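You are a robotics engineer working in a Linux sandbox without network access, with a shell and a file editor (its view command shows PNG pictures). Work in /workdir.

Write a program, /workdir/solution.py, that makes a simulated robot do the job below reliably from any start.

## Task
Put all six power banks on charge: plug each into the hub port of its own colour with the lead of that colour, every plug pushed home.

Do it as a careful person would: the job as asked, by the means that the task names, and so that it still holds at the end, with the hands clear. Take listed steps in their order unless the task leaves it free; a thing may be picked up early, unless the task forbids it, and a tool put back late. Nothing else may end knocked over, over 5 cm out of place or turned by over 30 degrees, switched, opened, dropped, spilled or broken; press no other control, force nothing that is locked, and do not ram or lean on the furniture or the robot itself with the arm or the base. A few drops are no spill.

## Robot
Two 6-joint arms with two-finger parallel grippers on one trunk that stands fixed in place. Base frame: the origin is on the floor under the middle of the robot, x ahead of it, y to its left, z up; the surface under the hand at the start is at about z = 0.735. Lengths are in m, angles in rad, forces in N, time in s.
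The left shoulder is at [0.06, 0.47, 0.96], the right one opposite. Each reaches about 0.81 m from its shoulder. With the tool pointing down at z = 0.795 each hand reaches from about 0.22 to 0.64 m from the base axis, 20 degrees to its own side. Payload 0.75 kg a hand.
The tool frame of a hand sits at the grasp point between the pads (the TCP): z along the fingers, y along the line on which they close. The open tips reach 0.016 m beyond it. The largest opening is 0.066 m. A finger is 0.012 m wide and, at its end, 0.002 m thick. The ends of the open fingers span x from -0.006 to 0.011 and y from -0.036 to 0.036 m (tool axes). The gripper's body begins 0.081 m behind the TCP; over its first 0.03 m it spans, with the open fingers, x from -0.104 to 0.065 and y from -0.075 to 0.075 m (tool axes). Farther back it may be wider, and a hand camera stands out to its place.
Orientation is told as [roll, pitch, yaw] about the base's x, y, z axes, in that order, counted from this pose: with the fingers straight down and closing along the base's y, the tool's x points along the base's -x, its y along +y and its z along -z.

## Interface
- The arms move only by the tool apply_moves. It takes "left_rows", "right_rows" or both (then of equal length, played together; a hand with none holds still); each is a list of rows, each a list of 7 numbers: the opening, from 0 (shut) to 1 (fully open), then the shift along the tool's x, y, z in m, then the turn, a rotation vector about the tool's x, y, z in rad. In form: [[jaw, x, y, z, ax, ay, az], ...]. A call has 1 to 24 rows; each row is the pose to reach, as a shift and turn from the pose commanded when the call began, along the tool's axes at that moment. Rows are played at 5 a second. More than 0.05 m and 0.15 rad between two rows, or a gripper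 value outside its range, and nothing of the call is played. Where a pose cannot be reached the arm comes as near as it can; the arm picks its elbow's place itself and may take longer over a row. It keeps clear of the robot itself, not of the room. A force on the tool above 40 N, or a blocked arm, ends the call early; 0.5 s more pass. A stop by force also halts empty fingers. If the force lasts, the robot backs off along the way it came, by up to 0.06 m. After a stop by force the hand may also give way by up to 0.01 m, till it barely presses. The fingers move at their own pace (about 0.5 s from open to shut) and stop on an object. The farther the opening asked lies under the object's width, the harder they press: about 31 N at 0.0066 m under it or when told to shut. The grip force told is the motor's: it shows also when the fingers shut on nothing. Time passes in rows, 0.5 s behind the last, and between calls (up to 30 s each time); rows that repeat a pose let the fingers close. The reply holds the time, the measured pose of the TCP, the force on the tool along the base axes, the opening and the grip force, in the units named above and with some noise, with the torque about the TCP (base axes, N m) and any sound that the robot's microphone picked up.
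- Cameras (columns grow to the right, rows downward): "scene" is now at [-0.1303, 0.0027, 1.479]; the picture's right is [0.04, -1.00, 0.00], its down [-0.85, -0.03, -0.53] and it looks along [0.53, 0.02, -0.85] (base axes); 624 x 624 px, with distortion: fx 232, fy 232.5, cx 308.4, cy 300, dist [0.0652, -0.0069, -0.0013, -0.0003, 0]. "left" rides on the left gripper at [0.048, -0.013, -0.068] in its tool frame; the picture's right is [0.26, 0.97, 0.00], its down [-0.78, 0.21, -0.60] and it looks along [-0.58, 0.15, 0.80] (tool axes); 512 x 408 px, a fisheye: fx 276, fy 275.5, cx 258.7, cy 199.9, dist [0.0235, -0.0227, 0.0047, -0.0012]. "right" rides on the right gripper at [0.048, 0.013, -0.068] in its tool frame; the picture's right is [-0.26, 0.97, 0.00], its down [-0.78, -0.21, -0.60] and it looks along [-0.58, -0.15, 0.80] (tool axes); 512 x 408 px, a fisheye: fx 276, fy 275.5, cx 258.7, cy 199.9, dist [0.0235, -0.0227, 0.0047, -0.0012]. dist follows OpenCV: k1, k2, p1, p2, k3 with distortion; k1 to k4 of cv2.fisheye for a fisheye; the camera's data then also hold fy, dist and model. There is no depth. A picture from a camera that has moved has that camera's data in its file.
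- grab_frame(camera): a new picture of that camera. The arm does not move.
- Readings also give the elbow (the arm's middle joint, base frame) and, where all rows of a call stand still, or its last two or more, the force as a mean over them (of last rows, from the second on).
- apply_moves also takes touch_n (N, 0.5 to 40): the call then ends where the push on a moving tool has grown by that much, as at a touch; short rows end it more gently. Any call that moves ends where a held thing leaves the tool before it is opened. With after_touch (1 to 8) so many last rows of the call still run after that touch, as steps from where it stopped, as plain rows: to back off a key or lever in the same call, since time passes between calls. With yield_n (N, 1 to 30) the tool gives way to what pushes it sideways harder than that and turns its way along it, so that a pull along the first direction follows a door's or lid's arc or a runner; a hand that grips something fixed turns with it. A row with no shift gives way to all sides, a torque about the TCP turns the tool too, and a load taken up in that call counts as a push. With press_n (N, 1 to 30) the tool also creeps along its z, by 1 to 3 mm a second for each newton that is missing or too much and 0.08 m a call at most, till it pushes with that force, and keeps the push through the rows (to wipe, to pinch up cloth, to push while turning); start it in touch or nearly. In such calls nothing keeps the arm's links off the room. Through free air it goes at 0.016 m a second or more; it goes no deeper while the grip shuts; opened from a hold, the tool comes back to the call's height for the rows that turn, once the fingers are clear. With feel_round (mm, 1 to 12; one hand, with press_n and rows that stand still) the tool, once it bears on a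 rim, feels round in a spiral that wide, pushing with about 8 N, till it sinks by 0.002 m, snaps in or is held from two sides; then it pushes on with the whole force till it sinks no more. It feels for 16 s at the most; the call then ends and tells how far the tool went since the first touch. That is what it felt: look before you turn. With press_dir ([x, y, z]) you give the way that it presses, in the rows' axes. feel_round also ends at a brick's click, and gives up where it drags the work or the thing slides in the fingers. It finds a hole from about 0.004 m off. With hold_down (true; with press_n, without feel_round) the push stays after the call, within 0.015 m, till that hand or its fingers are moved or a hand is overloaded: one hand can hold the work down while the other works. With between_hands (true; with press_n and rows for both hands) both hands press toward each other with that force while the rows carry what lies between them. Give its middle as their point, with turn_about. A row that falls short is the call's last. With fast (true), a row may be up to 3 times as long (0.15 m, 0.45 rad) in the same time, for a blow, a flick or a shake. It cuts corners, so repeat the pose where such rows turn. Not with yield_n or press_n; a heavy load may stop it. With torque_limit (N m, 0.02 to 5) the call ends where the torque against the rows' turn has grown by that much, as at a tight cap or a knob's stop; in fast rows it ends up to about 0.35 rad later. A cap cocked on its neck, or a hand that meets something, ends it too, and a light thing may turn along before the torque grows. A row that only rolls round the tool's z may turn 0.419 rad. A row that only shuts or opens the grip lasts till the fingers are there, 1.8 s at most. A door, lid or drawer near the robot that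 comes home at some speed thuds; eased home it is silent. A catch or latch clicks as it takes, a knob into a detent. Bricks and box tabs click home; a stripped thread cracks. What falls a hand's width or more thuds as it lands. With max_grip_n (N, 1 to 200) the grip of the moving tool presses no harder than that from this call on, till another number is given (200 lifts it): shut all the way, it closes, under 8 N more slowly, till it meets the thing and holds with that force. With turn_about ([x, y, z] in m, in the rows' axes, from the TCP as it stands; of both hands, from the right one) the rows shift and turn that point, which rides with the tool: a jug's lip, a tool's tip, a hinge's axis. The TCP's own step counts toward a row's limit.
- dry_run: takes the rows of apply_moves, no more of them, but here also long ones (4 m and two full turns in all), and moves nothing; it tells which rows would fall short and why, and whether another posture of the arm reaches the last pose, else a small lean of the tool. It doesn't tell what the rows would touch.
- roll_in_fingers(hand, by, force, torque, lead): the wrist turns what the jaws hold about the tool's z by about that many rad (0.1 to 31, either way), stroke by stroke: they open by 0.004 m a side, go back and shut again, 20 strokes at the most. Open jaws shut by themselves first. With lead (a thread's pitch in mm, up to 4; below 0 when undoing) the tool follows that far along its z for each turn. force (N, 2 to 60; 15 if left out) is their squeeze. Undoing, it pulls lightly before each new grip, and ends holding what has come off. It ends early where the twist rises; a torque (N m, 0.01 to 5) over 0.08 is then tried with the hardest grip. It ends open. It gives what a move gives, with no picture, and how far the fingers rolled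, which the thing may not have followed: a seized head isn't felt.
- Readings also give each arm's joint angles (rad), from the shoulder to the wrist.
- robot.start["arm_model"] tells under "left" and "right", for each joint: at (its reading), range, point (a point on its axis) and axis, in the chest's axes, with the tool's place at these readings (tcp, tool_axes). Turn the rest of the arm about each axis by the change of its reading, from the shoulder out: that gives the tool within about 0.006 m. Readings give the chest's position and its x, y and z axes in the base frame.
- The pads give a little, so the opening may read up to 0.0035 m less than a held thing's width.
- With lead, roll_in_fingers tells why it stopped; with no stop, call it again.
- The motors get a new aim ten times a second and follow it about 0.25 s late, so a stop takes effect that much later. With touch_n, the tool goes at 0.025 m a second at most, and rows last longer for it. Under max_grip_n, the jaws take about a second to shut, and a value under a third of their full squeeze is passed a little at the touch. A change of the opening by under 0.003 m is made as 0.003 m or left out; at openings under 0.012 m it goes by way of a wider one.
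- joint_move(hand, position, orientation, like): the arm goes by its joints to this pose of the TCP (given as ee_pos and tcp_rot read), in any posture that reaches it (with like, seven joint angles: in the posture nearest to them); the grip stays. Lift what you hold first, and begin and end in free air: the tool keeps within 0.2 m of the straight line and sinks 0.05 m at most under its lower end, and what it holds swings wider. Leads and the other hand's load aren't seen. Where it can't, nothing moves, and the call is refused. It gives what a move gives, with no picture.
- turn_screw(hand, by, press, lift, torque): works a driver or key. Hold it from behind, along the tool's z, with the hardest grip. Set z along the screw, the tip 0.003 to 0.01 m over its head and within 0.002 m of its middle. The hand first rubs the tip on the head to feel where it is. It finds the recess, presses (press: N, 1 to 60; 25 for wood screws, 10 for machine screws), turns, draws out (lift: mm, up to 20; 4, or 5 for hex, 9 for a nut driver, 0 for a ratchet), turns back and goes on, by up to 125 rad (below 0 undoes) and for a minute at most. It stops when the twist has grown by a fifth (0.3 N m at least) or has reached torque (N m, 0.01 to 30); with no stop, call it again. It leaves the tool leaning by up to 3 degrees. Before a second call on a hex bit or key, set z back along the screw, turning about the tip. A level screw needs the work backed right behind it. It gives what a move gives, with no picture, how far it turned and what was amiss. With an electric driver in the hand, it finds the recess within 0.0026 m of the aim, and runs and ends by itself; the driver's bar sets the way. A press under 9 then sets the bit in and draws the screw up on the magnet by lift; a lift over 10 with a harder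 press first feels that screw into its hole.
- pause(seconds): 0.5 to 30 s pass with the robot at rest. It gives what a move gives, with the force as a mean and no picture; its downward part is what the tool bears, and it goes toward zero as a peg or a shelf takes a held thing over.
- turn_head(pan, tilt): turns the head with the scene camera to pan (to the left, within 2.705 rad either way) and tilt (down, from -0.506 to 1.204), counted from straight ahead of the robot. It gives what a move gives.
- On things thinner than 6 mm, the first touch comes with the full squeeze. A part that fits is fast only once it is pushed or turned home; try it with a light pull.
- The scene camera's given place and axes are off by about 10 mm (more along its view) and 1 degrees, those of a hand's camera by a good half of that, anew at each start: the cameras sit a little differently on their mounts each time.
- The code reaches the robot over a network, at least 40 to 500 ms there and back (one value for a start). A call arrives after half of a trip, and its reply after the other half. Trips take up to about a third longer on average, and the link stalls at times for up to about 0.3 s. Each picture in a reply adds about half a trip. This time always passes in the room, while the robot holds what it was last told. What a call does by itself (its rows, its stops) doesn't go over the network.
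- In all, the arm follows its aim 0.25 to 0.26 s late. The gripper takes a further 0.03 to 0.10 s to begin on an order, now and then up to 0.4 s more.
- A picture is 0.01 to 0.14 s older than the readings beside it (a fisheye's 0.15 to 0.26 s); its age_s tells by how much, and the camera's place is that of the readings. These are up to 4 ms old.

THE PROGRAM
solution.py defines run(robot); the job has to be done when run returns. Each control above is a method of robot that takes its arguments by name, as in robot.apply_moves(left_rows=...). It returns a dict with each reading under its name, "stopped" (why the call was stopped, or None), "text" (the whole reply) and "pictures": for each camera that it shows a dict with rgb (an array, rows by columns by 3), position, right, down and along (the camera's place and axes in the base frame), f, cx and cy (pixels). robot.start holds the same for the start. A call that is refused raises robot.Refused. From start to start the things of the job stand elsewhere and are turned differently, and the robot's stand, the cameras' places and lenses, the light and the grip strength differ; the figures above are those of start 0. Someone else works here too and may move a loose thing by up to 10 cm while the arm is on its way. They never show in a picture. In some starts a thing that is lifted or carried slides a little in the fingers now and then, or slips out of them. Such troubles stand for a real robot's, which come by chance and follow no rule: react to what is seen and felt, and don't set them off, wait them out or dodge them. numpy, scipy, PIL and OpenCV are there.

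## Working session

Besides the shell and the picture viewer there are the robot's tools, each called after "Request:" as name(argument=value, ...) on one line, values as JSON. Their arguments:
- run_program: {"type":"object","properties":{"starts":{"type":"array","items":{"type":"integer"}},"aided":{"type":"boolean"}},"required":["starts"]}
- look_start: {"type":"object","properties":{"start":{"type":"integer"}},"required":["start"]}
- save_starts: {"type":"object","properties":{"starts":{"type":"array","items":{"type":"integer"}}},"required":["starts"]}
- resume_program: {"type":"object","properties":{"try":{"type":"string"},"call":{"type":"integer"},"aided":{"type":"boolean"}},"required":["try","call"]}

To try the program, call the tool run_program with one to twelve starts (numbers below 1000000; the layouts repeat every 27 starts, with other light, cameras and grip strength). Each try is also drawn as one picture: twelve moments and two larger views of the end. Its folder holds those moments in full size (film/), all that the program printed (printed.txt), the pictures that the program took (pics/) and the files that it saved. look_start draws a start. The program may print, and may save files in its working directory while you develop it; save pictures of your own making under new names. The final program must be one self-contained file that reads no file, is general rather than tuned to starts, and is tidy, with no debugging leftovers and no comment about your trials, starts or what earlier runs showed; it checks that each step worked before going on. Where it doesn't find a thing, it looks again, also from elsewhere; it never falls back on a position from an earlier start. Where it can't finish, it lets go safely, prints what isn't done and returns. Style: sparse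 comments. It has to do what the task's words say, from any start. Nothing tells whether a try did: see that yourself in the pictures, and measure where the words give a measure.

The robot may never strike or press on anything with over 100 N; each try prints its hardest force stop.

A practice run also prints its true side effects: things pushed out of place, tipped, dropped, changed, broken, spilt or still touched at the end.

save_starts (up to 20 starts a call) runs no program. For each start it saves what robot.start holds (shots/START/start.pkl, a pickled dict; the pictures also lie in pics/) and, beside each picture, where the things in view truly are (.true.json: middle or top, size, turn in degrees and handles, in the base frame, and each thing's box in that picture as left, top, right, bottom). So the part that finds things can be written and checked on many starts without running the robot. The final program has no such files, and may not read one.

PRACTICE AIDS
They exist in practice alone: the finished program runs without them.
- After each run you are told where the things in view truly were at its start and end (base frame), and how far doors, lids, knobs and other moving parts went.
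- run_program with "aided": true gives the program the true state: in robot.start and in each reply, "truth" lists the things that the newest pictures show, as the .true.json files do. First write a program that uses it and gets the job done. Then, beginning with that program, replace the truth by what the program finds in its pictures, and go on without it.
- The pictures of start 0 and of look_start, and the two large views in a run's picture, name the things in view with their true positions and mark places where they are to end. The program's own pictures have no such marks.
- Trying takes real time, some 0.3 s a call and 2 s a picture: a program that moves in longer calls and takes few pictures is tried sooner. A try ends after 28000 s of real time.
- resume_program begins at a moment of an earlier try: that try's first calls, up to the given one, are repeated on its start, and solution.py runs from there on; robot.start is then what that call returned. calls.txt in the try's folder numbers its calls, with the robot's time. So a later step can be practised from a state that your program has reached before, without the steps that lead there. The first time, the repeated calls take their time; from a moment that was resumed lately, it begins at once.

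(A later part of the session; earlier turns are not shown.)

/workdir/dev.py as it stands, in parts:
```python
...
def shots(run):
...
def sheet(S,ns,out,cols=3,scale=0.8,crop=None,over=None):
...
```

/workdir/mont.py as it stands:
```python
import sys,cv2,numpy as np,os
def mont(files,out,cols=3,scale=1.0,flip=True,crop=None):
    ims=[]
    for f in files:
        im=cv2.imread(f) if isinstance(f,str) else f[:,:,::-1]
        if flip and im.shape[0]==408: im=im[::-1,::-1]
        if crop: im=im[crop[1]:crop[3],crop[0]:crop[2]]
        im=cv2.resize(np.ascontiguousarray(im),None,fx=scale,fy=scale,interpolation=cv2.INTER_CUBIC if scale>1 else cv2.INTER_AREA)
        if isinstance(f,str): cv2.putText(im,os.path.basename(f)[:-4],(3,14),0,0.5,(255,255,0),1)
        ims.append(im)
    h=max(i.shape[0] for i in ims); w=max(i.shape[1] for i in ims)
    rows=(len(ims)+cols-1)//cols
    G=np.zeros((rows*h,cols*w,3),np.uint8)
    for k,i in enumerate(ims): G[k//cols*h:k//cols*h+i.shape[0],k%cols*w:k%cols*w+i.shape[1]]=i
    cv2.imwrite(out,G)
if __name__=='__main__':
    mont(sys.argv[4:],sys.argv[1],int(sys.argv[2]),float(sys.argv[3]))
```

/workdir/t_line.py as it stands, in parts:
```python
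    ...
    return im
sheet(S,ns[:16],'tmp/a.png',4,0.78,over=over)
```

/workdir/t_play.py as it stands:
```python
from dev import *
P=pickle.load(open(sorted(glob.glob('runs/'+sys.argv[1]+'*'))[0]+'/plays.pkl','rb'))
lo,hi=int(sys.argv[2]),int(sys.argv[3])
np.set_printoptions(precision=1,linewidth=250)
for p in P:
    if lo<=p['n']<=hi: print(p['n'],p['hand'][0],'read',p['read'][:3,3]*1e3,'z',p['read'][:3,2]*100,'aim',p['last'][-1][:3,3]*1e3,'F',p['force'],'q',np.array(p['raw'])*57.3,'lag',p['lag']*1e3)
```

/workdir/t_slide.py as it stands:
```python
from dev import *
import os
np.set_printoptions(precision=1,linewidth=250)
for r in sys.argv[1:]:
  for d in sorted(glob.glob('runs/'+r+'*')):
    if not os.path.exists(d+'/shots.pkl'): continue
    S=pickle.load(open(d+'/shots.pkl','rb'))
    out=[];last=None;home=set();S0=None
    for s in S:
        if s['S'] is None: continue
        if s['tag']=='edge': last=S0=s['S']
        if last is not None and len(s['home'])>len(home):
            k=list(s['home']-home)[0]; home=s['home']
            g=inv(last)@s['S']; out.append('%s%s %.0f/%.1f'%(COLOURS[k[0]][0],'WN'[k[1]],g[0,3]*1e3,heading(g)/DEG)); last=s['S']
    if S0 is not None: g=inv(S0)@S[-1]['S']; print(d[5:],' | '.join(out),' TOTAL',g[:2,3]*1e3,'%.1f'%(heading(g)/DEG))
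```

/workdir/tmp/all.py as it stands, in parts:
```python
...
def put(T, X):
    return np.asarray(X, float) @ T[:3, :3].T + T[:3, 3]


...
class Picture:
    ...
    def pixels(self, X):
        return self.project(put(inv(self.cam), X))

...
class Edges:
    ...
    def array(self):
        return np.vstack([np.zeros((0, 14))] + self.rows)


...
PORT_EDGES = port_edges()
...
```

Request:
run_program(starts=[3,19,5,6,9,11,12,15])

```text
start 3: the program ran to its end; ended at 1682 s after 1089 calls; force stops 0; side effects: none; picture: runs/038_start3/film.png
truly, at the start (base frame, m): short red lead middle [0.284, 0.246, 0.737]; wide red plug middle [0.367, 0.267, 0.739], turned -90.0 degrees; narrow red plug middle [0.368, 0.227, 0.739], turned -90.0 degrees; short yellow lead middle [0.354, 0.155, 0.737]; wide yellow plug middle [0.433, 0.188, 0.739], turned -81.0 degrees; narrow yellow plug middle [0.44, 0.148, 0.739], turned -81.0 degrees; short green lead middle [0.272, 0.315, 0.737]; wide green plug middle [0.341, 0.365, 0.739], turned -68.0 degrees; narrow green plug middle [0.357, 0.328, 0.739], turned -68.0 degrees; short blue lead middle [0.437, -0.429, 0.737]; wide blue plug middle [0.52, -0.413, 0.739], turned -93.0 degrees; narrow blue plug middle [0.519, -0.453, 0.739], turned -93.0 degrees; short pink lead middle [0.288, -0.473, 0.737]; wide pink plug middle [0.373, -0.476, 0.739], turned -106.0 degrees; narrow pink plug middle [0.363, -0.514, 0.739], turned -106.0 degrees; short white lead middle [0.242, -0.24, 0.737]
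truly, at the end (base frame, m): short red lead middle [0.372, 0.053, 0.782]; wide red plug middle [0.428, 0.075, 0.763], turned -101.0 degrees; narrow red plug middle [0.473, 0.038, 0.808], turned -101.0 degrees; short yellow lead middle [0.362, -0.002, 0.78]; wide yellow plug middle [0.417, 0.021, 0.763], turned -101.0 degrees; narrow yellow plug middle [0.463, -0.017, 0.808], turned -100.0 degrees; short green lead middle [0.351, -0.057, 0.782]; wide green plug middle [0.407, -0.035, 0.763], turned -101.0 degrees; narrow green plug middle [0.452, -0.072, 0.808], turned -101.0 degrees; short blue lead middle [0.34, -0.111, 0.779]; wide blue plug middle [0.396, -0.09, 0.763], turned -101.0 degrees; narrow blue plug middle [0.441, -0.126, 0.808], turned -101.0 degrees; short pink lead middle [0.33, -0.167, 0.783]; wide pink plug middle [0.386, -0.145, 0.763], turned -101.0 degrees; narrow pink plug middle [0.431, -0.181, 0.809], turned -101.0 degrees; short white lead middle [0.246, -0.242, 0.738]
0.83 62 [-17.6   0.5  23.8] [  -0.4 -151.4    0.1] width 0.0149 30.4
 carried [-3.  -3.6  2.7] 0.0149
[1080]s 11 1.00
could not make out the port; trying again
                                                                                                                                                                                                                                                                                                                                                                                                                                                                                                                                                                                                                                                                                                                                                                                                                                                                                                                                                                                                                                                                                                                                                                                                                                                                         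                                                                                                                                                                                                                                                                                                                                                                                                                                                                                                                                                                                                                                                                                                                                                                                                                                                                                                                                                                                                                                                                                                                   
RESULT 10 home; tries 35 missing wW wN

start 19: the program ran to its end; ended at 1317 s after 770 calls; force stops 0; side effects: none; picture: runs/038_start19/film.png
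truly, at the start (base frame, m): short red lead middle [0.491, 0.275, 0.737]; wide red plug middle [0.55, 0.336, 0.739], turned -58.0 degrees; narrow red plug middle [0.572, 0.303, 0.739], turned -58.0 degrees; short yellow lead middle [0.481, 0.193, 0.737]; wide yellow plug middle [0.556, 0.233, 0.739], turned -75.0 degrees; narrow yellow plug middle [0.567, 0.195, 0.739], turned -75.0 degrees; short green lead middle [0.487, 0.446, 0.737]; wide green plug middle [0.572, 0.44, 0.739], turned -108.0 degrees; narrow green plug middle [0.56, 0.402, 0.739], turned -108.0 degrees; short blue lead middle [0.48, -0.244, 0.737]; wide blue plug middle [0.563, -0.264, 0.739], turned -117.0 degrees; narrow blue plug middle [0.546, -0.3, 0.739], turned -117.0 degrees; short pink lead middle [0.249, -0.481, 0.737]; wide pink plug middle [0.325, -0.441, 0.739], turned -76.0 degrees; narrow pink plug middle [0.335, -0.479, 0.739], turned -76.0 degrees; short white lead middle [0.373, -0.35, 0.737]
truly, at the end (base frame, m): short red lead middle [0.382, 0.079, 0.779]; wide red plug middle [0.43, 0.115, 0.763], turned -86.0 degrees; narrow red plug middle [0.483, 0.09, 0.808], turned -86.0 degrees; short yellow lead middle [0.385, 0.023, 0.781]; wide yellow plug middle [0.434, 0.059, 0.763], turned -86.0 degrees; narrow yellow plug middle [0.487, 0.034, 0.808], turned -86.0 degrees; short green lead middle [0.39, -0.033, 0.78]; wide green plug middle [0.438, 0.003, 0.763], turned -86.0 degrees; narrow green plug middle [0.491, -0.021, 0.808], turned -86.0 degrees; short blue lead middle [0.394, -0.089, 0.781]; wide blue plug middle [0.442, -0.053, 0.763], turned -86.0 degrees; narrow blue plug middle [0.495, -0.077, 0.808], turned -86.0 degrees; short pink lead middle [0.397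, -0.144, 0.78]; wide pink plug middle [0.445, -0.109, 0.763], turned -86.0 degrees; narrow pink plug middle [0.499, -0.133, 0.808], turned -86.0 degrees; short white lead middle [0.402, -0.202, 0.783]
 [-0.3 -0.4 -0.9]
[763]  seat s 85 0.90 p 52 0.88 [-0.4  0.   0.1] [-0.1  0.5 -0.3]
[765]  seat s 59 0.98 p 45 0.87 [-1.  -0.   0.2] [-0.2  0.3 -0.1]
CHECKED 12 765
                                                                                                                                                                                                                                                                                                                                                                                                                                                                                                                                                                                                                                                                                                                                                                                                                                                                                                                                                                                                                                                                                                                                                                                                                                                                                                                                                                                                                                                                                                                                                                                                                                                                                                                                                                                                                                                                                                                                                                                                                                                                                                                 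                                                                                                                                                                                                                                                                           
RESULT 12 home; tries 19 missing

start 5: the program ran to its end; ended at 1236 s after 737 calls; force stops 0; side effects: none; picture: runs/038_start5/film.png
truly, at the start (base frame, m): short red lead middle [0.527, 0.306, 0.737]; wide red plug middle [0.596, 0.321, 0.739], turned -67.0 degrees; narrow red plug middle [0.612, 0.284, 0.739], turned -67.0 degrees; short yellow lead middle [0.397, 0.25, 0.737]; wide yellow plug middle [0.472, 0.289, 0.739], turned -76.0 degrees; narrow yellow plug middle [0.483, 0.251, 0.739], turned -76.0 degrees; short green lead middle [0.487, 0.439, 0.737]; wide green plug middle [0.55, 0.497, 0.739], turned -61.0 degrees; narrow green plug middle [0.57, 0.462, 0.739], turned -61.0 degrees; short blue lead middle [0.573, -0.293, 0.738]; wide blue plug middle [0.622, -0.224, 0.739], turned -50.0 degrees; narrow blue plug middle [0.651, -0.254, 0.739], turned -50.0 degrees; short pink lead middle [0.525, -0.31, 0.737]; wide pink plug middle [0.606, -0.338, 0.74], turned -124.0 degrees; narrow pink plug middle [0.583, -0.373, 0.739], turned -124.0 degrees; short white lead middle [0.369, -0.295, 0.737]
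truly, at the end (base frame, m): short red lead middle [0.355, 0.145, 0.793]; wide red plug middle [0.402, 0.145, 0.763], turned -77.0 degrees; narrow red plug middle [0.458, 0.13, 0.809], turned -77.0 degrees; short yellow lead middle [0.372, 0.053, 0.77]; wide yellow plug middle [0.414, 0.091, 0.763], turned -77.0 degrees; narrow yellow plug middle [0.47, 0.075, 0.808], turned -77.0 degrees; short green lead middle [0.385, -0.008, 0.783]; wide green plug middle [0.427, 0.036, 0.763], turned -77.0 degrees; narrow green plug middle [0.483, 0.02, 0.808], turned -77.0 degrees; short blue lead middle [0.397, -0.056, 0.768]; wide blue plug middle [0.439, -0.018, 0.763], turned -78.0 degrees; narrow blue plug middle [0.494, -0.035, 0.808], turned -77.0 degrees; short pink lead middle [0.409, -0.117, 0.78]; wide pink plug middle [0.452, -0.073, 0.763], turned -77.0 degrees; narrow pink plug middle [0.506, -0.089, 0.808], turned -77.0 degrees; short white lead middle [0.423, -0.172, 0.783]
[ 0.  -0.1 -0.7]
[730]  seat s 102 0.93 p 58 0.85 [-0.3  0.   0. ] [-0.2  0.5  0.5]
[732]  seat s 40 0.95 p 44 0.76 [-0.5 -0.   0.1] [-0.  -0.8  0.3]
CHECKED 12 732
                                                                                                                                                                                                                                                                                                                                                                                                                                                                                                                                                                                                                                                                                                                                                                                                                                                                                                                                                                                                                                                                                                                                                                                                                                                                                   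                                                                                                                                                                                                                                                                                                                                                                                                                                                                                                                                                                                                                                                                                                                                                                                                                                                                                                                                                                                                                                                                                                         
RESULT 12 home; tries 19 missing

start 6: the program ran to its end; ended at 1567 s after 819 calls; force stops 0; side effects: none; picture: runs/038_start6/film.png
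truly, at the start (base frame, m): short red lead middle [0.55, 0.277, 0.737]; wide red plug middle [0.635, 0.275, 0.739], turned -105.0 degrees; narrow red plug middle [0.626, 0.237, 0.739], turned -105.0 degrees; short yellow lead middle [0.314, 0.142, 0.737]; wide yellow plug middle [0.399, 0.15, 0.739], turned -98.0 degrees; narrow yellow plug middle [0.394, 0.111, 0.739], turned -98.0 degrees; short green lead middle [0.483, 0.412, 0.737]; wide green plug middle [0.563, 0.442, 0.739], turned -83.0 degrees; narrow green plug middle [0.569, 0.402, 0.739], turned -83.0 degrees; short blue lead middle [0.467, -0.339, 0.737]; wide blue plug middle [0.552, -0.351, 0.739], turned -113.0 degrees; narrow blue plug middle [0.537, -0.389, 0.739], turned -113.0 degrees; short pink lead middle [0.549, -0.438, 0.737]; wide pink plug middle [0.634, -0.438, 0.739], turned -104.0 degrees; narrow pink plug middle [0.626, -0.477, 0.739], turned -104.0 degrees; short white lead middle [0.34, -0.266, 0.737]
truly, at the end (base frame, m): short red lead middle [0.433, 0.09, 0.777]; wide red plug middle [0.488, 0.116, 0.763], turned -97.0 degrees; narrow red plug middle [0.533, 0.081, 0.808], turned -95.0 degrees; short yellow lead middle [0.426, 0.036, 0.778]; wide yellow plug middle [0.481, 0.061, 0.763], turned -97.0 degrees; narrow yellow plug middle [0.527, 0.026, 0.808], turned -97.0 degrees; short green lead middle [0.419, -0.02, 0.779]; wide green plug middle [0.473, 0.005, 0.763], turned -97.0 degrees; narrow green plug middle [0.521, -0.029, 0.808], turned -97.0 degrees; short blue lead middle [0.412, -0.076, 0.778]; wide blue plug middle [0.466, -0.051, 0.763], turned -97.0 degrees; narrow blue plug middle [0.514, -0.085, 0.808], turned -97.0 degrees; short pink lead middle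 [0.404, -0.131, 0.779]; wide pink plug middle [0.459, -0.106, 0.763], turned -97.0 degrees; narrow pink plug middle [0.506, -0.14, 0.808], turned -98.0 degrees; short white lead middle [0.398, -0.189, 0.782]
 [-0.   0.2 -0.1]
[812]  seat s 88 0.94 p 59 0.91 [-0.4 -0.1  0.1] [-0.2  1.  -0.2]
[814]  seat s 52 0.98 p 48 0.91 [-0.7 -0.1  0.2] [-0.2  1.  -0.3]
CHECKED 12 814
                                                                                                                                                                                                                                                                                                                                                                                                                                                                                                                                                                                                                                                                                                                                                                                                                                                                                                                                                                                                                                                                                                                                                                                                                                                                                                                                                                                                                                                                                                                                                                                                                                                                                                                                                                                                                                                                                                                                                                                                                                                                                                          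                                                                                                                                                                                                                                                                                  
RESULT 12 home; tries 20 missing

start 9: the program ran to its end; ended at 1238 s after 758 calls; force stops 0; side effects: none; picture: runs/038_start9/film.png
truly, at the start (base frame, m): short red lead middle [0.44, 0.301, 0.742]; wide red plug middle [0.522, 0.28, 0.739], turned -120.0 degrees; narrow red plug middle [0.503, 0.245, 0.739], turned -120.0 degrees; short yellow lead middle [0.261, 0.128, 0.737]; wide yellow plug middle [0.326, 0.183, 0.739], turned -63.0 degrees; narrow yellow plug middle [0.345, 0.148, 0.739], turned -63.0 degrees; short green lead middle [0.377, 0.33, 0.737]; wide green plug middle [0.457, 0.36, 0.739], turned -84.0 degrees; narrow green plug middle [0.462, 0.32, 0.739], turned -84.0 degrees; short blue lead middle [0.442, -0.286, 0.738]; wide blue plug middle [0.53, -0.278, 0.739], turned -122.0 degrees; narrow blue plug middle [0.509, -0.312, 0.739], turned -122.0 degrees; short pink lead middle [0.241, -0.426, 0.737]; wide pink plug middle [0.319, -0.39, 0.739], turned -80.0 degrees; narrow pink plug middle [0.327, -0.43, 0.739], turned -80.0 degrees; short white lead middle [0.368, -0.251, 0.737]
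truly, at the end (base frame, m): short red lead middle [0.399, 0.156, 0.782]; wide red plug middle [0.455, 0.176, 0.763], turned -105.0 degrees; narrow red plug middle [0.498, 0.135, 0.808], turned -104.0 degrees; short yellow lead middle [0.384, 0.104, 0.781]; wide yellow plug middle [0.442, 0.121, 0.763], turned -105.0 degrees; narrow yellow plug middle [0.484, 0.081, 0.808], turned -105.0 degrees; short green lead middle [0.37, 0.049, 0.778]; wide green plug middle [0.427, 0.067, 0.763], turned -105.0 degrees; narrow green plug middle [0.47, 0.027, 0.808], turned -105.0 degrees; short blue lead middle [0.378, -0.016, 0.789]; wide blue plug middle [0.413, 0.013, 0.763], turned -105.0 degrees; narrow blue plug middle [0.456, -0.026, 0.809], turned -105.0 degrees; short pink lead middle [0.342, -0.059, 0.779]; wide pink plug middle [0.398, -0.041, 0.763], turned -105.0 degrees; narrow pink plug middle [0.441, -0.081, 0.808], turned -105.0 degrees; short white lead middle [0.327, -0.115, 0.781]
 [-0.1 -0.7 -0.8]
[751]  seat s 82 0.88 p 56 0.92 [-0.5 -0.1  0.1] [-0.  -0.4  0.1]
[753]  seat s 51 1.00 p 42 0.81 [-0.4  0.3  0. ] [ 0.  -0.  -0.3]
CHECKED 12 753
                                                                                                                                                                                                                                                                                                                                                                                                                                                                                                                                                                                                                                                                                                                                                                                                                                                                                                                                                                                                                                                                                                                                                                                                                                                                        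                                                                                                                                                                                                                                                                                                                                                                                                                                                                                                                                                                                                                                                                                                                                                                                                                                                                                                                                                                                                                                                                                                                    
RESULT 12 home; tries 19 missing

start 11: the program ran to its end; ended at 1351 s after 744 calls; force stops 0; side effects: none; picture: runs/038_start11/film.png
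truly, at the start (base frame, m): short red lead middle [0.462, 0.177, 0.737]; wide red plug middle [0.546, 0.161, 0.739], turned -115.0 degrees; narrow red plug middle [0.53, 0.124, 0.739], turned -115.0 degrees; short yellow lead middle [0.329, 0.156, 0.737]; wide yellow plug middle [0.409, 0.128, 0.739], turned -122.0 degrees; narrow yellow plug middle [0.389, 0.094, 0.739], turned -122.0 degrees; short green lead middle [0.416, 0.265, 0.737]; wide green plug middle [0.479, 0.323, 0.739], turned -62.0 degrees; narrow green plug middle [0.498, 0.288, 0.739], turned -62.0 degrees; short blue lead middle [0.455, -0.527, 0.737]; wide blue plug middle [0.538, -0.51, 0.739], turned -92.0 degrees; narrow blue plug middle [0.537, -0.55, 0.739], turned -92.0 degrees; short pink lead middle [0.491, -0.446, 0.737]; wide pink plug middle [0.567, -0.406, 0.739], turned -76.0 degrees; narrow pink plug middle [0.577, -0.445, 0.739], turned -76.0 degrees; short white lead middle [0.285, -0.214, 0.737]
truly, at the end (base frame, m): short red lead middle [0.381, 0.0, 0.779]; wide red plug middle [0.432, 0.031, 0.763], turned -90.0 degrees; narrow red plug middle [0.483, 0.003, 0.808], turned -89.0 degrees; short yellow lead middle [0.382, -0.057, 0.782]; wide yellow plug middle [0.433, -0.025, 0.763], turned -90.0 degrees; narrow yellow plug middle [0.484, -0.054, 0.808], turned -89.0 degrees; short green lead middle [0.381, -0.112, 0.785]; wide green plug middle [0.433, -0.082, 0.763], turned -90.0 degrees; narrow green plug middle [0.484, -0.11, 0.808], turned -89.0 degrees; short blue lead middle [0.382, -0.169, 0.779]; wide blue plug middle [0.433, -0.137, 0.763], turned -90.0 degrees; narrow blue plug middle [0.484, -0.165, 0.808], turned -90.0 degrees; short pink lead middle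 [0.382, -0.224, 0.779]; wide pink plug middle [0.433, -0.193, 0.763], turned -90.0 degrees; narrow pink plug middle [0.483, -0.221, 0.808], turned -90.0 degrees; short white lead middle [0.384, -0.283, 0.782]
 [-0.3 -0.8 -0.8]
[737]  seat s 67 0.82 p 62 0.94 [-0.5  0.2  0.1] [-0.3  0.  -0. ]
[739]  seat s 42 0.93 p 38 0.73 [-0.5  0.5  0.1] [-0.3  0.7 -0.2]
CHECKED 12 739
                                                                                                                                                                                                                                                                                                                                                                                                                                                                                                                                                                                                                                                                                                                                                                                                                                                                                                                                                                                                                                                                                                                                                                                                                                                                                                                                                                                                                                                                                                                                                                                                                                                                                                                                                                                                                                                                                                                                                                                                                                                                                                         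                                                                                                                                                                                                                                                                                   
RESULT 12 home; tries 19 missing

start 12: the program ran to its end; ended at 1203 s after 749 calls; force stops 0; side effects: none; picture: runs/038_start12/film.png
truly, at the start (base frame, m): short red lead middle [0.493, 0.304, 0.737]; wide red plug middle [0.575, 0.329, 0.739], turned -87.0 degrees; narrow red plug middle [0.578, 0.289, 0.739], turned -87.0 degrees; short yellow lead middle [0.239, 0.293, 0.736]; wide yellow plug middle [0.323, 0.309, 0.739], turned -93.0 degrees; narrow yellow plug middle [0.321, 0.269, 0.739], turned -93.0 degrees; short green lead middle [0.437, 0.418, 0.737]; wide green plug middle [0.52, 0.399, 0.739], turned -117.0 degrees; narrow green plug middle [0.503, 0.363, 0.739], turned -117.0 degrees; short blue lead middle [0.466, -0.238, 0.737]; wide blue plug middle [0.551, -0.243, 0.739], turned -107.0 degrees; narrow blue plug middle [0.54, -0.281, 0.739], turned -107.0 degrees; short pink lead middle [0.3, -0.351, 0.737]; wide pink plug middle [0.383, -0.33, 0.739], turned -90.0 degrees; narrow pink plug middle [0.383, -0.37, 0.739], turned -90.0 degrees; short white lead middle [0.302, -0.073, 0.737]
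truly, at the end (base frame, m): short red lead middle [0.408, 0.196, 0.779]; wide red plug middle [0.46, 0.228, 0.763], turned -91.0 degrees; narrow red plug middle [0.51, 0.199, 0.808], turned -90.0 degrees; short yellow lead middle [0.407, 0.141, 0.781]; wide yellow plug middle [0.459, 0.172, 0.763], turned -91.0 degrees; narrow yellow plug middle [0.51, 0.143, 0.808], turned -90.0 degrees; short green lead middle [0.416, 0.093, 0.787]; wide green plug middle [0.458, 0.116, 0.763], turned -90.0 degrees; narrow green plug middle [0.509, 0.088, 0.808], turned -90.0 degrees; short blue lead middle [0.407, 0.029, 0.778]; wide blue plug middle [0.458, 0.06, 0.763], turned -91.0 degrees; narrow blue plug middle [0.509, 0.031, 0.808], turned -90.0 degrees; short pink lead middle [0.406, -0.026, 0.778]; wide pink plug middle [0.457, 0.004, 0.763], turned -91.0 degrees; narrow pink plug middle [0.509, -0.024, 0.808], turned -90.0 degrees; short white lead middle [0.406, -0.085, 0.783]
 [-0.1  0.1 -0.6]
[742]  seat s 95 0.93 p 52 0.80 [-0.4  0.   0.1] [-0.2  0.6  0.1]
[744]  seat s 49 1.00 p 46 0.88 [-0.5  0.5  0.2] [-0.4  1.2 -0.6]
CHECKED 12 744
                                                                                                                                                                                                                                                                                                                                                                                                                                                                                                                                                                                                                                                                                                                                                                                                                                                                                                                                                                                                                                                                                                                                                                                                                                                                                       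                                                                                                                                                                                                                                                                                                                                                                                                                                                                                                                                                                                                                                                                                                                                                                                                                                                                                                                                                                                                                                                                                                     
RESULT 12 home; tries 20 missing

start 15: the program ran to its end; ended at 1292 s after 756 calls; force stops 0; side effects: none; picture: runs/038_start15/film.png
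truly, at the start (base frame, m): short red lead middle [0.454, 0.188, 0.737]; wide red plug middle [0.514, 0.249, 0.739], turned -58.0 degrees; narrow red plug middle [0.536, 0.216, 0.739], turned -58.0 degrees; short yellow lead middle [0.274, 0.072, 0.737]; wide yellow plug middle [0.359, 0.061, 0.739], turned -111.0 degrees; narrow yellow plug middle [0.345, 0.024, 0.739], turned -111.0 degrees; short green lead middle [0.468, 0.367, 0.737]; wide green plug middle [0.554, 0.367, 0.739], turned -104.0 degrees; narrow green plug middle [0.545, 0.328, 0.739], turned -104.0 degrees; short blue lead middle [0.39, -0.459, 0.737]; wide blue plug middle [0.457, -0.407, 0.739], turned -67.0 degrees; narrow blue plug middle [0.474, -0.444, 0.739], turned -67.0 degrees; short pink lead middle [0.476, -0.469, 0.737]; wide pink plug middle [0.56, -0.441, 0.739], turned -107.0 degrees; narrow pink plug middle [0.548, -0.48, 0.739], turned -107.0 degrees; short white lead middle [0.295, -0.318, 0.737]
truly, at the end (base frame, m): short red lead middle [0.38, 0.003, 0.781]; wide red plug middle [0.423, 0.046, 0.763], turned -79.0 degrees; narrow red plug middle [0.478, 0.028, 0.808], turned -78.0 degrees; short yellow lead middle [0.39, -0.05, 0.778]; wide yellow plug middle [0.433, -0.009, 0.763], turned -79.0 degrees; narrow yellow plug middle [0.489, -0.026, 0.808], turned -79.0 degrees; short green lead middle [0.401, -0.105, 0.78]; wide green plug middle [0.445, -0.064, 0.763], turned -79.0 degrees; narrow green plug middle [0.499, -0.081, 0.808], turned -79.0 degrees; short blue lead middle [0.412, -0.16, 0.78]; wide blue plug middle [0.455, -0.119, 0.763], turned -79.0 degrees; narrow blue plug middle [0.511, -0.136, 0.808], turned -79.0 degrees; short pink lead middle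 [0.454, -0.222, 0.785]; wide pink plug middle [0.466, -0.174, 0.763], turned -79.0 degrees; narrow pink plug middle [0.522, -0.191, 0.809], turned -79.0 degrees; short white lead middle [0.435, -0.272, 0.788]
 [ 0.1 -0.1 -0.7]
[749]  seat s 97 0.94 p 35 0.88 [-1.   0.5  0.3] [-1.8  3.8 -1.7]
[751]  seat s 46 1.00 p 45 0.79 [-0.1 -0.   0.1] [ 0.  -0.4  0.3]
CHECKED 12 751
                                                                                                                                                                                                                                                                                                                                                                                                                                                                                                                                                                                                                                                                                                                                                                                                                                                                                                                                                                                                                                                                                                                                                                                                                                                                                                                                                                                                                                                                                                                                                                                                                                                                                                                                                                                                                                                                                                                                                                                                                                                                                                         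                                                                                                                                                                                                                                                                                   
RESULT 12 home; tries 19 missing
```

```bash
cd /workdir; python3 summ.py 038_start3; python3 summ.py 038 -q | grep -v "FERRY.*STEP\|seat(.*CHECKED" | awk '/== 038_start3$/{s=1;next} /==/{s=0} !s' | cut -c1-260
```

```text
== 038_start3
 !! [24] EDGE [200. 202.]
 L54T [45] FERRY red left 27 [-50 64] -0 -4,1 0.78 width 0.0 !! [47] missed the red cord
 L53T [71] FERRY red left 26 [-50 64] -0 -9,5 0.80 width 0.0 !! [73] missed the red cord
 L54T  !! [98] NOTE draw wide red plug 0.19 0.00 [29.5  5.4] bend [238.6 260.7 737. ]
 !! [98] NOTE draw narrow red plug 0.12 0.00 [29.7 -4. ] bend [238.6 260.7 737. ]
[98] rN c0.12 l 0.12 RELAY: m1 n1 o.78 STEP rN
 L55T  !! [114] NOTE draw wide red plug 0.00 0.00 [54.5 25.1] bend [249.5 211.9 737. ]
 !! [114] NOTE draw narrow red plug 0.23 0.00 [59.4  8.7] bend [249.5 211.9 737. ]
[114] rW c0.00 l 0.12 RELAY: m.99 n.99 o.74 STEP rW
 L54T [132] FERRY red left 29 [-50 64] -0 -1,13 0.76 width 1.7 STEP rW
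 L55T [162] rW c0.00 l 0.45: m.95 n.75 o.67 SLID al3 push<14.0,9.9>* seat(59,1.00,0.) HOME rW
[205] rN c0.06 l 0.35: m1 n.85 o.92 SLID al2 push<18.0,5.>* seat(43,0.86,0.4) HOME rN
 L55T [252] FERRY yellow left 27 [-65 23] -0 2,8 0.86 width 2.0 STEP yW
 L55T [278] yW c0.00 l 0.45: m1 n.72 o.84 al2 push<16.0,8.6>* seat(59,0.97,0.5) HOME yW
[319] yN c0.37 l 0.55: m1 n.91 o.93 SLID al2 push<16.0,8.5>* seat(38,0.81,2.) HOME yN
 L53T  !! [359] NOTE draw wide green plug 0.30 0.00 [52.1 29.8] bend [231.9 322.1 737. ]
 !! [359] NOTE draw narrow green plug 0.21 0.00 [44.1  9. ] bend [231.9 322.1 737. ]
[359] gN c0.21 l 0.0 RELAY: m.99 n.98 o.81 STEP gN
 L55T [376] FERRY green left 27 [-50 -33] -0 -6,-16 0.91 width 1.6 STEP gW
 L54T [403] gW c0.00 r 0.45: m1 n.79 o.74 al4 push<18.0,9.5>* seat(58,0.95,0.6) HOME gW
[443] gN c0.00 r 0.45: m1 n.81 o.72 al2 push<16.0,8.2>* seat(49,0.98,1.4) HOME gN
 L54T  !! [474] NOTE draw wide blue plug 0.13 0.00 [29.6  4.6] bend [ 379.  -446.8  737. ]
 !! [474] NOTE draw narrow blue plug 0.11 0.00 [29.6 -5.1] bend [ 379.  -446.8  737. ]
[474] bN c0.11 r 0.12 RELAY: m.98 n.87 o.91 STEP bN
 L54T [492] FERRY blue right 27 [ -50 -104] -0 0,9 0.94 width 1.6 STEP bW
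 L55T [524] bW c0.00 r 0.45: m.99 n.79 o.71 al2 push<18.0,10.3>* seat(46,0.75,0.3) HOME bW
[559] bN c0.00 r 0.45: m1 n.88 o.57 al3 push<16.0,8.2>* seat(42,0.84,0.6) HOME bN
 L55T  !! [594] NOTE white is in the lane of pink
 L53T  !! [596] NOTE draw wide white plug 0.89 0.00 [ 27.9 -11. ] bend [ 203.9 -228.   737. ]
 !! [596] NOTE draw narrow white plug 0.54 0.00 [ 45.7 -38.9] bend [ 203.9 -228.   737. ]
[596] wN c0.54 r 0.45 RELAY: m.89 n.91 o.82 STEP wN
 L54T  !! [613] NOTE white is in the lane of pink
 L56T [615] FERRY white right 29 [ 10 -276] -0 -8,-7 0.70 width 0.0 !! [617] missed the white cord
 L53T  !! [645] NOTE white is in the lane of pink
 L55T [647] FERRY white right 29 [ 10 -276] -0 -4,4 0.86 width 2.5 STEP wW
 L54T [678] FERRY pink right 27 [ -50 -160] -0 4,2 0.59 width 2.5 STEP pW
 L53T [709] pW c0.00 r 0.45: m.97 n.84 o.89 al2 push<18.0,9.7>* seat(58,0.95,-0.) HOME pW
[751] pN c0.00 r 0.45: m.90 n.93 o.81 al2 push<16.0,8.2>* seat(49,0.98,1.) HOME pN
 L1F  L54F  L54T [793] FERRY white right 27 [ -50 -231] -17 2,5 0.49 width 1.3 STEP wW
 L54T [817] wW c0.00 r 0.45: m.93 n.87 o.79 !! [828] could not make out the port
 L55T [845] wW c0.00 r 0.45: m.89 n.81 o.79 !! [856] could not make out the port
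 L53T [873] wW c0.00 r 0.45: m.89 n.81 o.83 !! [884] could not make out the port
 L55T [902] wW c0.00 r 0.45: m.88 n.77 o.79 !! [912] could not make out the port
 L56T [929] wW c0.00 r 0.45: m.89 n.73 o.76 !! [941] could not make out the port
 L53T [958] wW c0.00 r 0.45: m.83 n.84 o.76 !! [968] could not make out the port
 L55T [985] wW c0.00 r 0.45: m.88 n.80 o.80 !! [996] could not make out the port
 L55T [1014] wW c0.00 r 0.45: m.88 n.78 o.76 !! [1025] could not make out the port
 L55T [1042] wW c0.00 r 0.45: m.89 n.76 o.80 !! [1052] could not make out the port
 L54T [1069] wW c0.00 r 0.45: m.83 n.86 o.83 !! [1080] could not make out the port
RESULT 10 home; tries 35 missing wW wN
== 038_start11
 !! [24] EDGE [250. 256.]
[223] yN c2.00 r 0.45: m.98 n.94 o.77 SLID al2 push<16.0,7.3>* seat(50,1.00,1.1) HOME yN
 L56T  !! [257] NOTE white is in the lane of green
 L55T  !! [260] NOTE draw wide white plug 0.07 0.00 [ 27.3 -12.5] bend [ 251.4 -195.   737. ]
 !! [260] NOTE draw narrow white plug 0.06 0.00 [ 22.  -20.4] bend [ 251.4 -195.   737. ]
[260] wN c0.06 r 0.35 RELAY: m.86 n.73 o.62 STEP wN
 L55T  !! [279] NOTE white is in the lane of green
[370] gN c0.00 r 0.45: m.98 n.83 o.80 SLID al4 push<14.0,7.>* seat(45,0.90,0.5) HOME gN
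[571] pN c0.00 r 0.45: m.89 n.79 o.76 SLID al7 push<16.0,5.4>* seat(47,0.94,0.5) HOME pN
 L56T [627] wW c0.81 r 0.12: m.83 n.68 o.60 SLID SLID al4 push<14.0,8.2>* seat(57,0.86,-1.1) HOME wW
[670] wN c0.02 r 0.45: m.91 n.64 o.67 SLID al4 push<16.0,8.3>* seat(49,0.94,0.1) HOME wN
RESULT 12 home; tries 19 missing
== 038_start12
 !! [25] EDGE [250. 252.]
[115] rN c0.16 l 0.35: m1 n1 o.77 SLID al3 push<16.0,8.1>* seat(47,0.94,0.5) HOME rN
 L56T  !! [156] NOTE draw wide yellow plug 0.93 0.00 [59.8  5.5] bend [185.4 294.3 737. ]
 !! [156] NOTE draw narrow yellow plug 1.95 0.00 [59.8  4.5] bend [185.4 294.3 737. ]
[156] yW c0.93 l 0.0 RELAY: m.98 n.99 o.99 STEP yW
 L54T  !! [379] NOTE white is in the lane of blue
 L56T  !! [501] NOTE white is in the lane of pink
 L56T  !! [503] NOTE draw wide white plug 0.22 0.00 [28.4 -9.8] bend [ 243.1 -137.   737. ]
 !! [503] NOTE draw narrow white plug 0.05 0.00 [ 21.1 -21.4] bend [ 243.1 -137.   737. ]
[503] wN c0.05 r 0.35 RELAY: m.90 n.93 o.80 STEP wN
 L54T [546] pW c0.18 r 0.55: m.86 n.79 o.75 SLID al2 push<18.0,10.6>* seat(54,0.96,0.2) HOME pW
 L56T [628] wW c0.00 r 0.45: m.91 n.87 o.79 SLID al5 push<14.0,7.7>* seat(60,0.92,-0.6) HOME wW
RESULT 12 home; tries 20 missing
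== 038_start15
 !! [24] EDGE [254. 252.]
 L53T  !! [39] NOTE yellow is in the lane of red
 L55T [292] gW c0.00 r 0.45: m.91 n.76 o.69 SLID al3 push<12.0,9.1>* seat(46,0.75,0.3) HOME gW
[327] gN c0.00 r 0.45: m.88 n.73 o.70 SLID al3 push<16.0,8.2>* seat(39,0.78,0.4) HOME gN
 L56T  !! [362] NOTE white is in the lane of blue
RESULT 12 home; tries 19 missing
== 038_start19
 !! [24] EDGE [256. 252.]
[243] yN c0.32 l 0.65: m1 n.81 o.75 SLID al3 push<16.0,8.4>* seat(42,0.91,1.1) HOME yN
[363] gN c0.07 r 0.55: m1 n.94 o.76 SLID al3 push<16.0,8.2>* seat(48,0.98,0.8) HOME gN
 L55T  !! [397] NOTE white lies on blue
[488] bN c0.00 r 0.45: m1 n.75 o.76 SLID al4 push<18.0,8.5>* seat(50,1.00,0.5) HOME bN
 L55T  !! [526] NOTE draw wide pink plug 1.03 0.00 [59.6  7.1] bend [ 203.4 -477.7  737. ]
 !! [526] NOTE draw narrow pink plug 0.50 0.00 [59.7  5.9] bend [ 203.4 -477.7  737. ]
[526] pN c0.50 r 0.0 RELAY: m.95 n.94 o.90 STEP pN
 L56T [656] wW c0.30 r 0.25: m.77 n.71 o.66 SLID al3 push<14.0,9.7>* seat(48,0.72,-0.4) HOME wW
[697] wN c0.00 r 0.45: m.77 n.51 o.44 SLID al6 push<12.0,6.2>* seat(45,0.87,-0.) HOME wN
RESULT 12 home; tries 19 missing
== 038_start5
 !! [26] EDGE [302. 300.]
 L56T  !! [274] NOTE draw wide green plug 0.08 0.00 [23.6 18.5] bend [439.8 404.6 737. ]
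 !! [274] NOTE draw narrow green plug 0.06 0.00 [28.1 10.4] bend [439.8 404.6 737. ]
[274] gN c0.06 l 0.35 RELAY: m1 n.98 o.70 STEP gN
 L56T [317] gW c0.07 r 0.55: m.82 n.75 o.70 SLID al3 push<16.0,10.2>* seat(44,0.76,0.3) HOME gW
 L55T  !! [389] NOTE pink lies on blue
[479] bN c0.00 r 0.45: m1 n.72 o.66 SLID al2 push<16.0,5.8> seat(50,1.00,-1.8) HOME bN
RESULT 12 home; tries 19 missing
== 038_start6
 !! [24] EDGE [302. 298.]
 L55T  !! [51] NOTE yellow is in the lane of red
 L56T [108] rW c0.00 l 0.45: m.97 n.75 o.72 SLID al2 push<18.0,4.>* seat(59,1.00,0.2) HOME rW
[161] rN c0.02 l 0.45: m1 n.74 o.74 al2 push<16.0,5.9> seat(47,0.96,-1.3) HOME rN
 L56T [201] yW c0.11 l 0.55: m.90 n.76 o.78 SLID al2 push<16.0,10.1>* seat(55,0.96,0.8) HOME yW
 L55T [358] gW c0.32 l 0.55: m.89 n.71 o.71 SLID al4 push<16.0,9.5>* seat(59,1.00,0.2) HOME gW
 L56T  !! [436] NOTE draw wide blue plug 0.07 0.00 [29.1 -7.5] bend [ 413.5 -329.9  737. ]
 !! [436] NOTE draw narrow blue plug 1.48 0.01 [29.  -7.7] bend [ 413.5 -329.9  737. ]
[436] bW c0.07 r 0.35 RELAY: m1 n.95 o.89 STEP bW
 L54T  !! [557] NOTE white is in the lane of pink
[664] pN c0.00 r 0.45: m.93 n.91 o.85 SLID al7 push<16.0,6.5>* seat(50,1.00,0.5) HOME pN
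 L55T [712] wW c0.09 r 0.45: m.87 n.80 o.73 SLID al2 push<16.0,10.1>* seat(61,0.87,0.) HOME wW
[753] wN c0.00 r 0.45: m.88 n.84 o.83 SLID al2 push<14.0,8.3>* seat(43,0.84,0.1) HOME wN
RESULT 12 home; tries 20 missing
== 038_start9
 !! [26] EDGE [198. 202.]
 L56T  !! [57] NOTE yellow is in the lane of red
[147] rN c0.23 l 0.35: m1 n.96 o.89 SLID al4 push<14.0,8.2>* seat(47,0.94,0.7) HOME rN
[232] yN c0.06 l 0.35: m1 n.97 o.85 SLID al3 push<16.0,8.8>* seat(49,0.98,0.1) HOME yN
[337] gN c0.07 l 0.35: m1 n.98 o.87 SLID al4 push<14.0,3.1>* seat(48,0.96,-0.7) HOME gN
[447] bN c0.23 l 0.55: m1 n.96 o.70 SLID al3 push<14.0,9.2>* seat(46,0.96,0.7) HOME bN
 L54T  !! [484] NOTE draw wide pink plug 0.91 0.00 [55.9 21.8] bend [ 190.6 -438.7  737. ]
 !! [484] NOTE draw narrow pink plug 0.79 0.00 [59.9  3. ] bend [ 190.6 -438.7  737. ]
[484] pN c0.79 r 0.0 RELAY: m.98 n.92 o.94 STEP pN
RESULT 12 home; tries 19 missing
```

```bash
cd /workdir; grep -n "\]s [0-9]" runs/038_start3/printed.txt | head -12;  grep -h "entry" runs/03[578]*/printed.txt | sed 's/.* s \([0-9]*\) \([0-9.]*\) .*/\1/' | sort -n | head -20 | tr '\n' ' '; python3 - <<'E'
from dev import *
S=shots('038_start3')
def over(d,p,im):
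    for u,v in p.pixels(put(d['S'],PORT_EDGES[:,:3])): cv2.circle(im,(int(u),int(v)),0,(0,255,255),-1)
    return im
sheet(S,[817,819,828,856],'tmp/a.png',2,1.4,over=over)
E
```

```text
493:[828]s 11 1.00
509:[856]s 11 1.00
524:[884]s 10 1.00
539:[912]s 11 1.00
554:[941]s 10 1.00
569:[968]s 10 1.00
584:[996]s 11 1.00
599:[1025]s 10 1.00
614:[1052]s 11 1.00
629:[1080]s 11 1.00
19 25 28 34 35 38 39 39 40 40 41 42 42 42 44 45 47 47 47 48 
```

View /workdir/tmp/a.png

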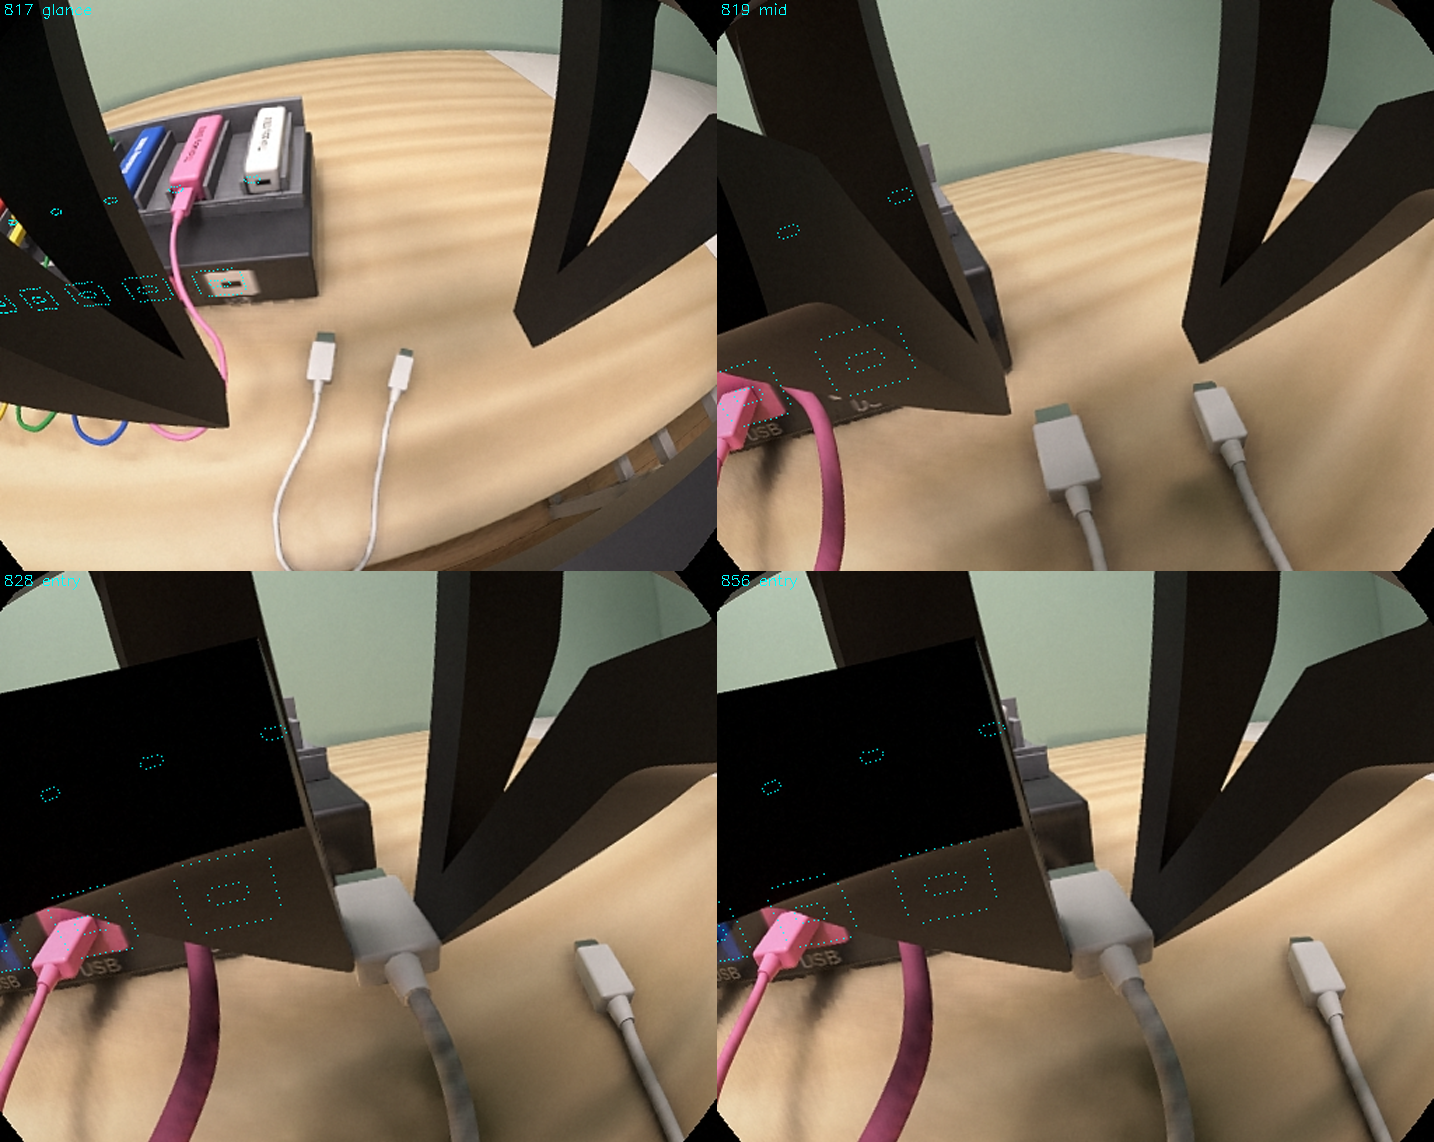

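```bash
cd /workdir; grep -h "tug shift" runs/03[578]*/printed.txt | grep "width 0.0" | cut -c1-120; echo; grep -h "tug shift" runs/03[578]*/printed.txt | grep -vc "width 0.0"; for t in down end seat; do grep -h " $t " runs/03[578]*/printed.txt | grep " s [0-9]" | sed 's/.* s \([0-9]*\) \([0-9.]*\) .*/\1/' | sort -n | head -12 | tr '\n' ' '; echo; done; python3 t_play.py 038_start3 46 68 | cut -c1-130; grep -h "brace \(left\|right\)" runs/038*/printed.txt | sed 's/^.*brace/brace/' | awk '{$1=$1};1' | sed 's/\[ /[/g' | python3 -c "
import sys,re,numpy as np
a=np.array([np.r_[[l.split()[1]=='left'],np.concatenate([np.array(x.split(),float) for x in re.findall(r'\[([^\]]*)\]',l)[2:]])] for l in sys.stdin])
np.set_printoptions(precision=1,suppress=True,linewidth=200)
for k in (0,1): print((a[:,0]==k).sum(),'\n',np.percentile(a[a[:,0]==k,1:],[0,10,50,90,100],axis=0))"; python3 t_slide.py 038_start3 038_start19 038_start5 038_start6 038_start9 038_start11 038_start12 038_start15 | sed 's/|.*TOTAL/ TOTAL/'
```

```text
[185]  tug shift -10,-8 0.92 width 0.0 [ 0.4  3.4 -3.6] [-2.7  3.6 10.4]
[47]  tug shift -4,0 0.82 width 0.0 [ 0.9 -1.8 -1.9] [-1.8  2.2  3. ]
[73]  tug shift -6,0 0.79 width 0.0 [-3.9  5.2 -1.9] [ 1.5 -1.9  1.7]
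[108]  tug shift -5,0 0.94 width 0.0 [-5.4  8.9 -3.7] [-3.   3.7  9.1]
[201]  tug shift -13,5 0.73 width 0.0 [-5.3  0.8  0.9] [0.7 1.  4.3]
[465]  tug shift 0,-3 1.00 width 0.0 [ -1.4  -2.6 -12. ] [-0.6 -1.3  3.2]
[47]  tug shift -4,1 0.78 width 0.0 [ 1.1  2.  -2.8] [-1.4  1.8  4.1]
[73]  tug shift -9,5 0.80 width 0.0 [1.4 1.3 5.6] [ 1.6 -1.   0.8]
[617]  tug shift -8,-7 0.70 width 0.0 [6.3 0.2 2. ] [1.9 0.3 4.8]

157
30 30 32 40 42 42 44 44 44 44 46 49 
21 22 25 27 27 28 34 45 45 46 47 47 
39 40 40 40 41 42 43 45 45 45 46 46 
46 l read [241.1 244.7 785.6] z [-18.1  -4.1 -98.3] aim [237.2 247.2 780.2] F [ 1.2 -1.7  3.8] q [ 45.   16.1   0.  130.2  14.1  4
48 l read [234.4 247.5 774. ] z [-18.3  -3.5 -98.2] aim [227.4 250.1 768. ] F [ 2.2 -1.3  4.8] q [ 45.6  17.6   0.  131.5  14.8  3
49 l read [232.  249.3 771.4] z [-19.2  -2.9 -98.1] aim [226.6 251.  766.8] F [-2.1  2.   2.6] q [ 45.6  18.1   0.  131.7  15.   3
50 l read [232.  248.7 761.8] z [-19.6  -3.1 -98. ] aim [227.7 250.4 757.4] F [0.2 1.2 4.5] q [ 45.6  19.9   0.  131.7  15.9  36.1
51 l read [231.6 249.1 760.5] z [-19.6  -3.  -98. ] aim [229.2 250.4 755.9] F [-0.4  1.5  4.5] q [ 45.6  20.2   0.  131.7  16.   3
52 l read [231.6 248.9 758.4] z [-19.6  -3.  -98. ] aim [229.2 250.4 754.4] F [-0.9  1.6  4.9] q [ 45.6  20.6   0.  131.6  16.2  3
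53 l read [231.6 249.  757.1] z [-19.6  -3.  -98. ] aim [229.2 250.4 752.9] F [-0.7  1.5  4. ] q [ 45.6  20.9   0.  131.6  16.3  3
54 l read [231.3 249.4 754.3] z [-19.8  -2.8 -98. ] aim [229.2 250.4 751.4] F [-1.6  3.   3.4] q [ 45.5  21.5   0.  131.6  16.4  3
55 l read [231.2 249.3 753.2] z [-19.8  -2.8 -98. ] aim [229.2 250.4 749.9] F [-2.   3.4  5.3] q [ 45.6  21.7   0.  131.6  16.5  3
56 l read [230.9 250.  750.5] z [-19.9  -2.6 -98. ] aim [229.2 250.4 748.4] F [-3.5  4.2  3.9] q [ 45.5  22.2   0.  131.6  16.6  3
57 l read [230.9 249.8 750.2] z [-19.9  -2.6 -98. ] aim [230.1 250.4 746.9] F [-4.5  5.5  8.3] q [ 45.5  22.3   0.  131.5  16.6  3
58 l read [232.4 249.2 749.6] z [-19.6  -2.8 -98. ] aim [231.2 250.4 746.9] F [-3.2  3.6  5.1] q [ 45.5  22.4   0.  131.5  16.6  3
59 l read [232.5 249.1 749.6] z [-19.4  -2.8 -98.1] aim [231.2 250.4 745.4] F [-2.3  3.4  3.9] q [ 45.5  22.4   0.  131.5  16.6  3
60 l read [232.6 248.9 749.6] z [-19.4  -3.  -98.1] aim [232.2 250.4 743.9] F [-3.2  2.9  4.2] q [ 45.5  22.4   0.  131.5  16.6  3
61 l read [232.7 248.8 749.6] z [-19.4  -3.  -98.1] aim [233.  250.4 743.9] F [-1.7  2.1  3.3] q [ 45.5  22.4   0.  131.4  16.6  3
62 l read [232.8 248.8 749.6] z [-19.4  -3.  -98.1] aim [233.  250.4 742.4] F [-2.   1.2  2.1] q [ 45.5  22.4   0.  131.4  16.6  3
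63 l read [232.8 248.7 749.6] z [-19.4  -3.  -98.1] aim [233.6 250.4 740.9] F [-1.6  1.5  1.8] q [ 45.5  22.4   0.  131.4  16.6  3
64 l read [232.9 248.7 749.4] z [-19.4  -3.  -98.1] aim [234.2 250.4 740.9] F [-1.4  1.8  4.1] q [ 45.5  22.4   0.  131.4  16.6  3
65 l read [233.5 248.6 759.3] z [-18.9  -3.1 -98.2] aim [233.6 251.3 756.2] F [ 4.1 -4.5 -8.7] q [ 45.5  20.4   0.  131.6  15.6  3
66 l read [232.3 249.8 759.9] z [-19.4  -2.6 -98.1] aim [233.6 251.3 756.2] F [ 3.1 -3.7 -6.9] q [ 45.5  20.4   0.  131.6  15.5  3
67 l read [237.  250.  796.5] z [-20.2  -2.  -97.9] aim [242.3 248.8 793.3] F [-0.9 -0.4 -8.2] q [ 44.9  14.3   0.  130.1  13.   4
68 l read [263.6 250.4 904.8] z [-21.3  -1.4 -97.7] aim [269.8 250.  903. ] F [-1.  -1.5 -6.6] q [ 41.4   2.5   0.  119.1   9.4  6
29 
 [[-2.3 -1.7 -0.4 -8.7 -6.9 17.4]
 [-1.9  0.3  0.2 -4.8 -4.  18.3]
 [-0.7  1.8  2.3 -1.6 -1.4 19.9]
 [ 0.8  3.5  3.9  4.4  4.1 21.7]
 [ 1.7  4.6  5.   6.7  5.7 23. ]]
30 
 [[-2.9 -3.3 -7.  -6.4 -9.4 15.1]
 [-2.3 -2.1 -2.3 -3.4 -3.3 18.7]
 [ 0.1 -0.9  1.6 -0.3 -0.2 20.4]
 [ 1.3  0.5  4.3  3.5  3.8 21.4]
 [ 3.2  1.8  4.6  8.4  7.4 23.5]]
038_start3 rW -1/-0.2  TOTAL [-0.1  0.3] 0.2
038_start19 rW -1/-0.2  TOTAL [-6.3  5.9] -0.9
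038_start5 rW -0/-0.0  TOTAL [-1.1  1.4] 0.3
038_start6 rW -0/-0.1  TOTAL [0.6 0.6] -0.6
038_start9 rW 0/0.0  TOTAL [ 0.3 -0.1] -0.1
038_start11 rW 0/0.0  TOTAL [-2.4  1.7] 0.7
038_start12 rW 0/0.1  TOTAL [ 0.4 -0.5] 0.1
038_start15 rW -0/-0.1  TOTAL [ 0.3 -0.6] -0.2
```

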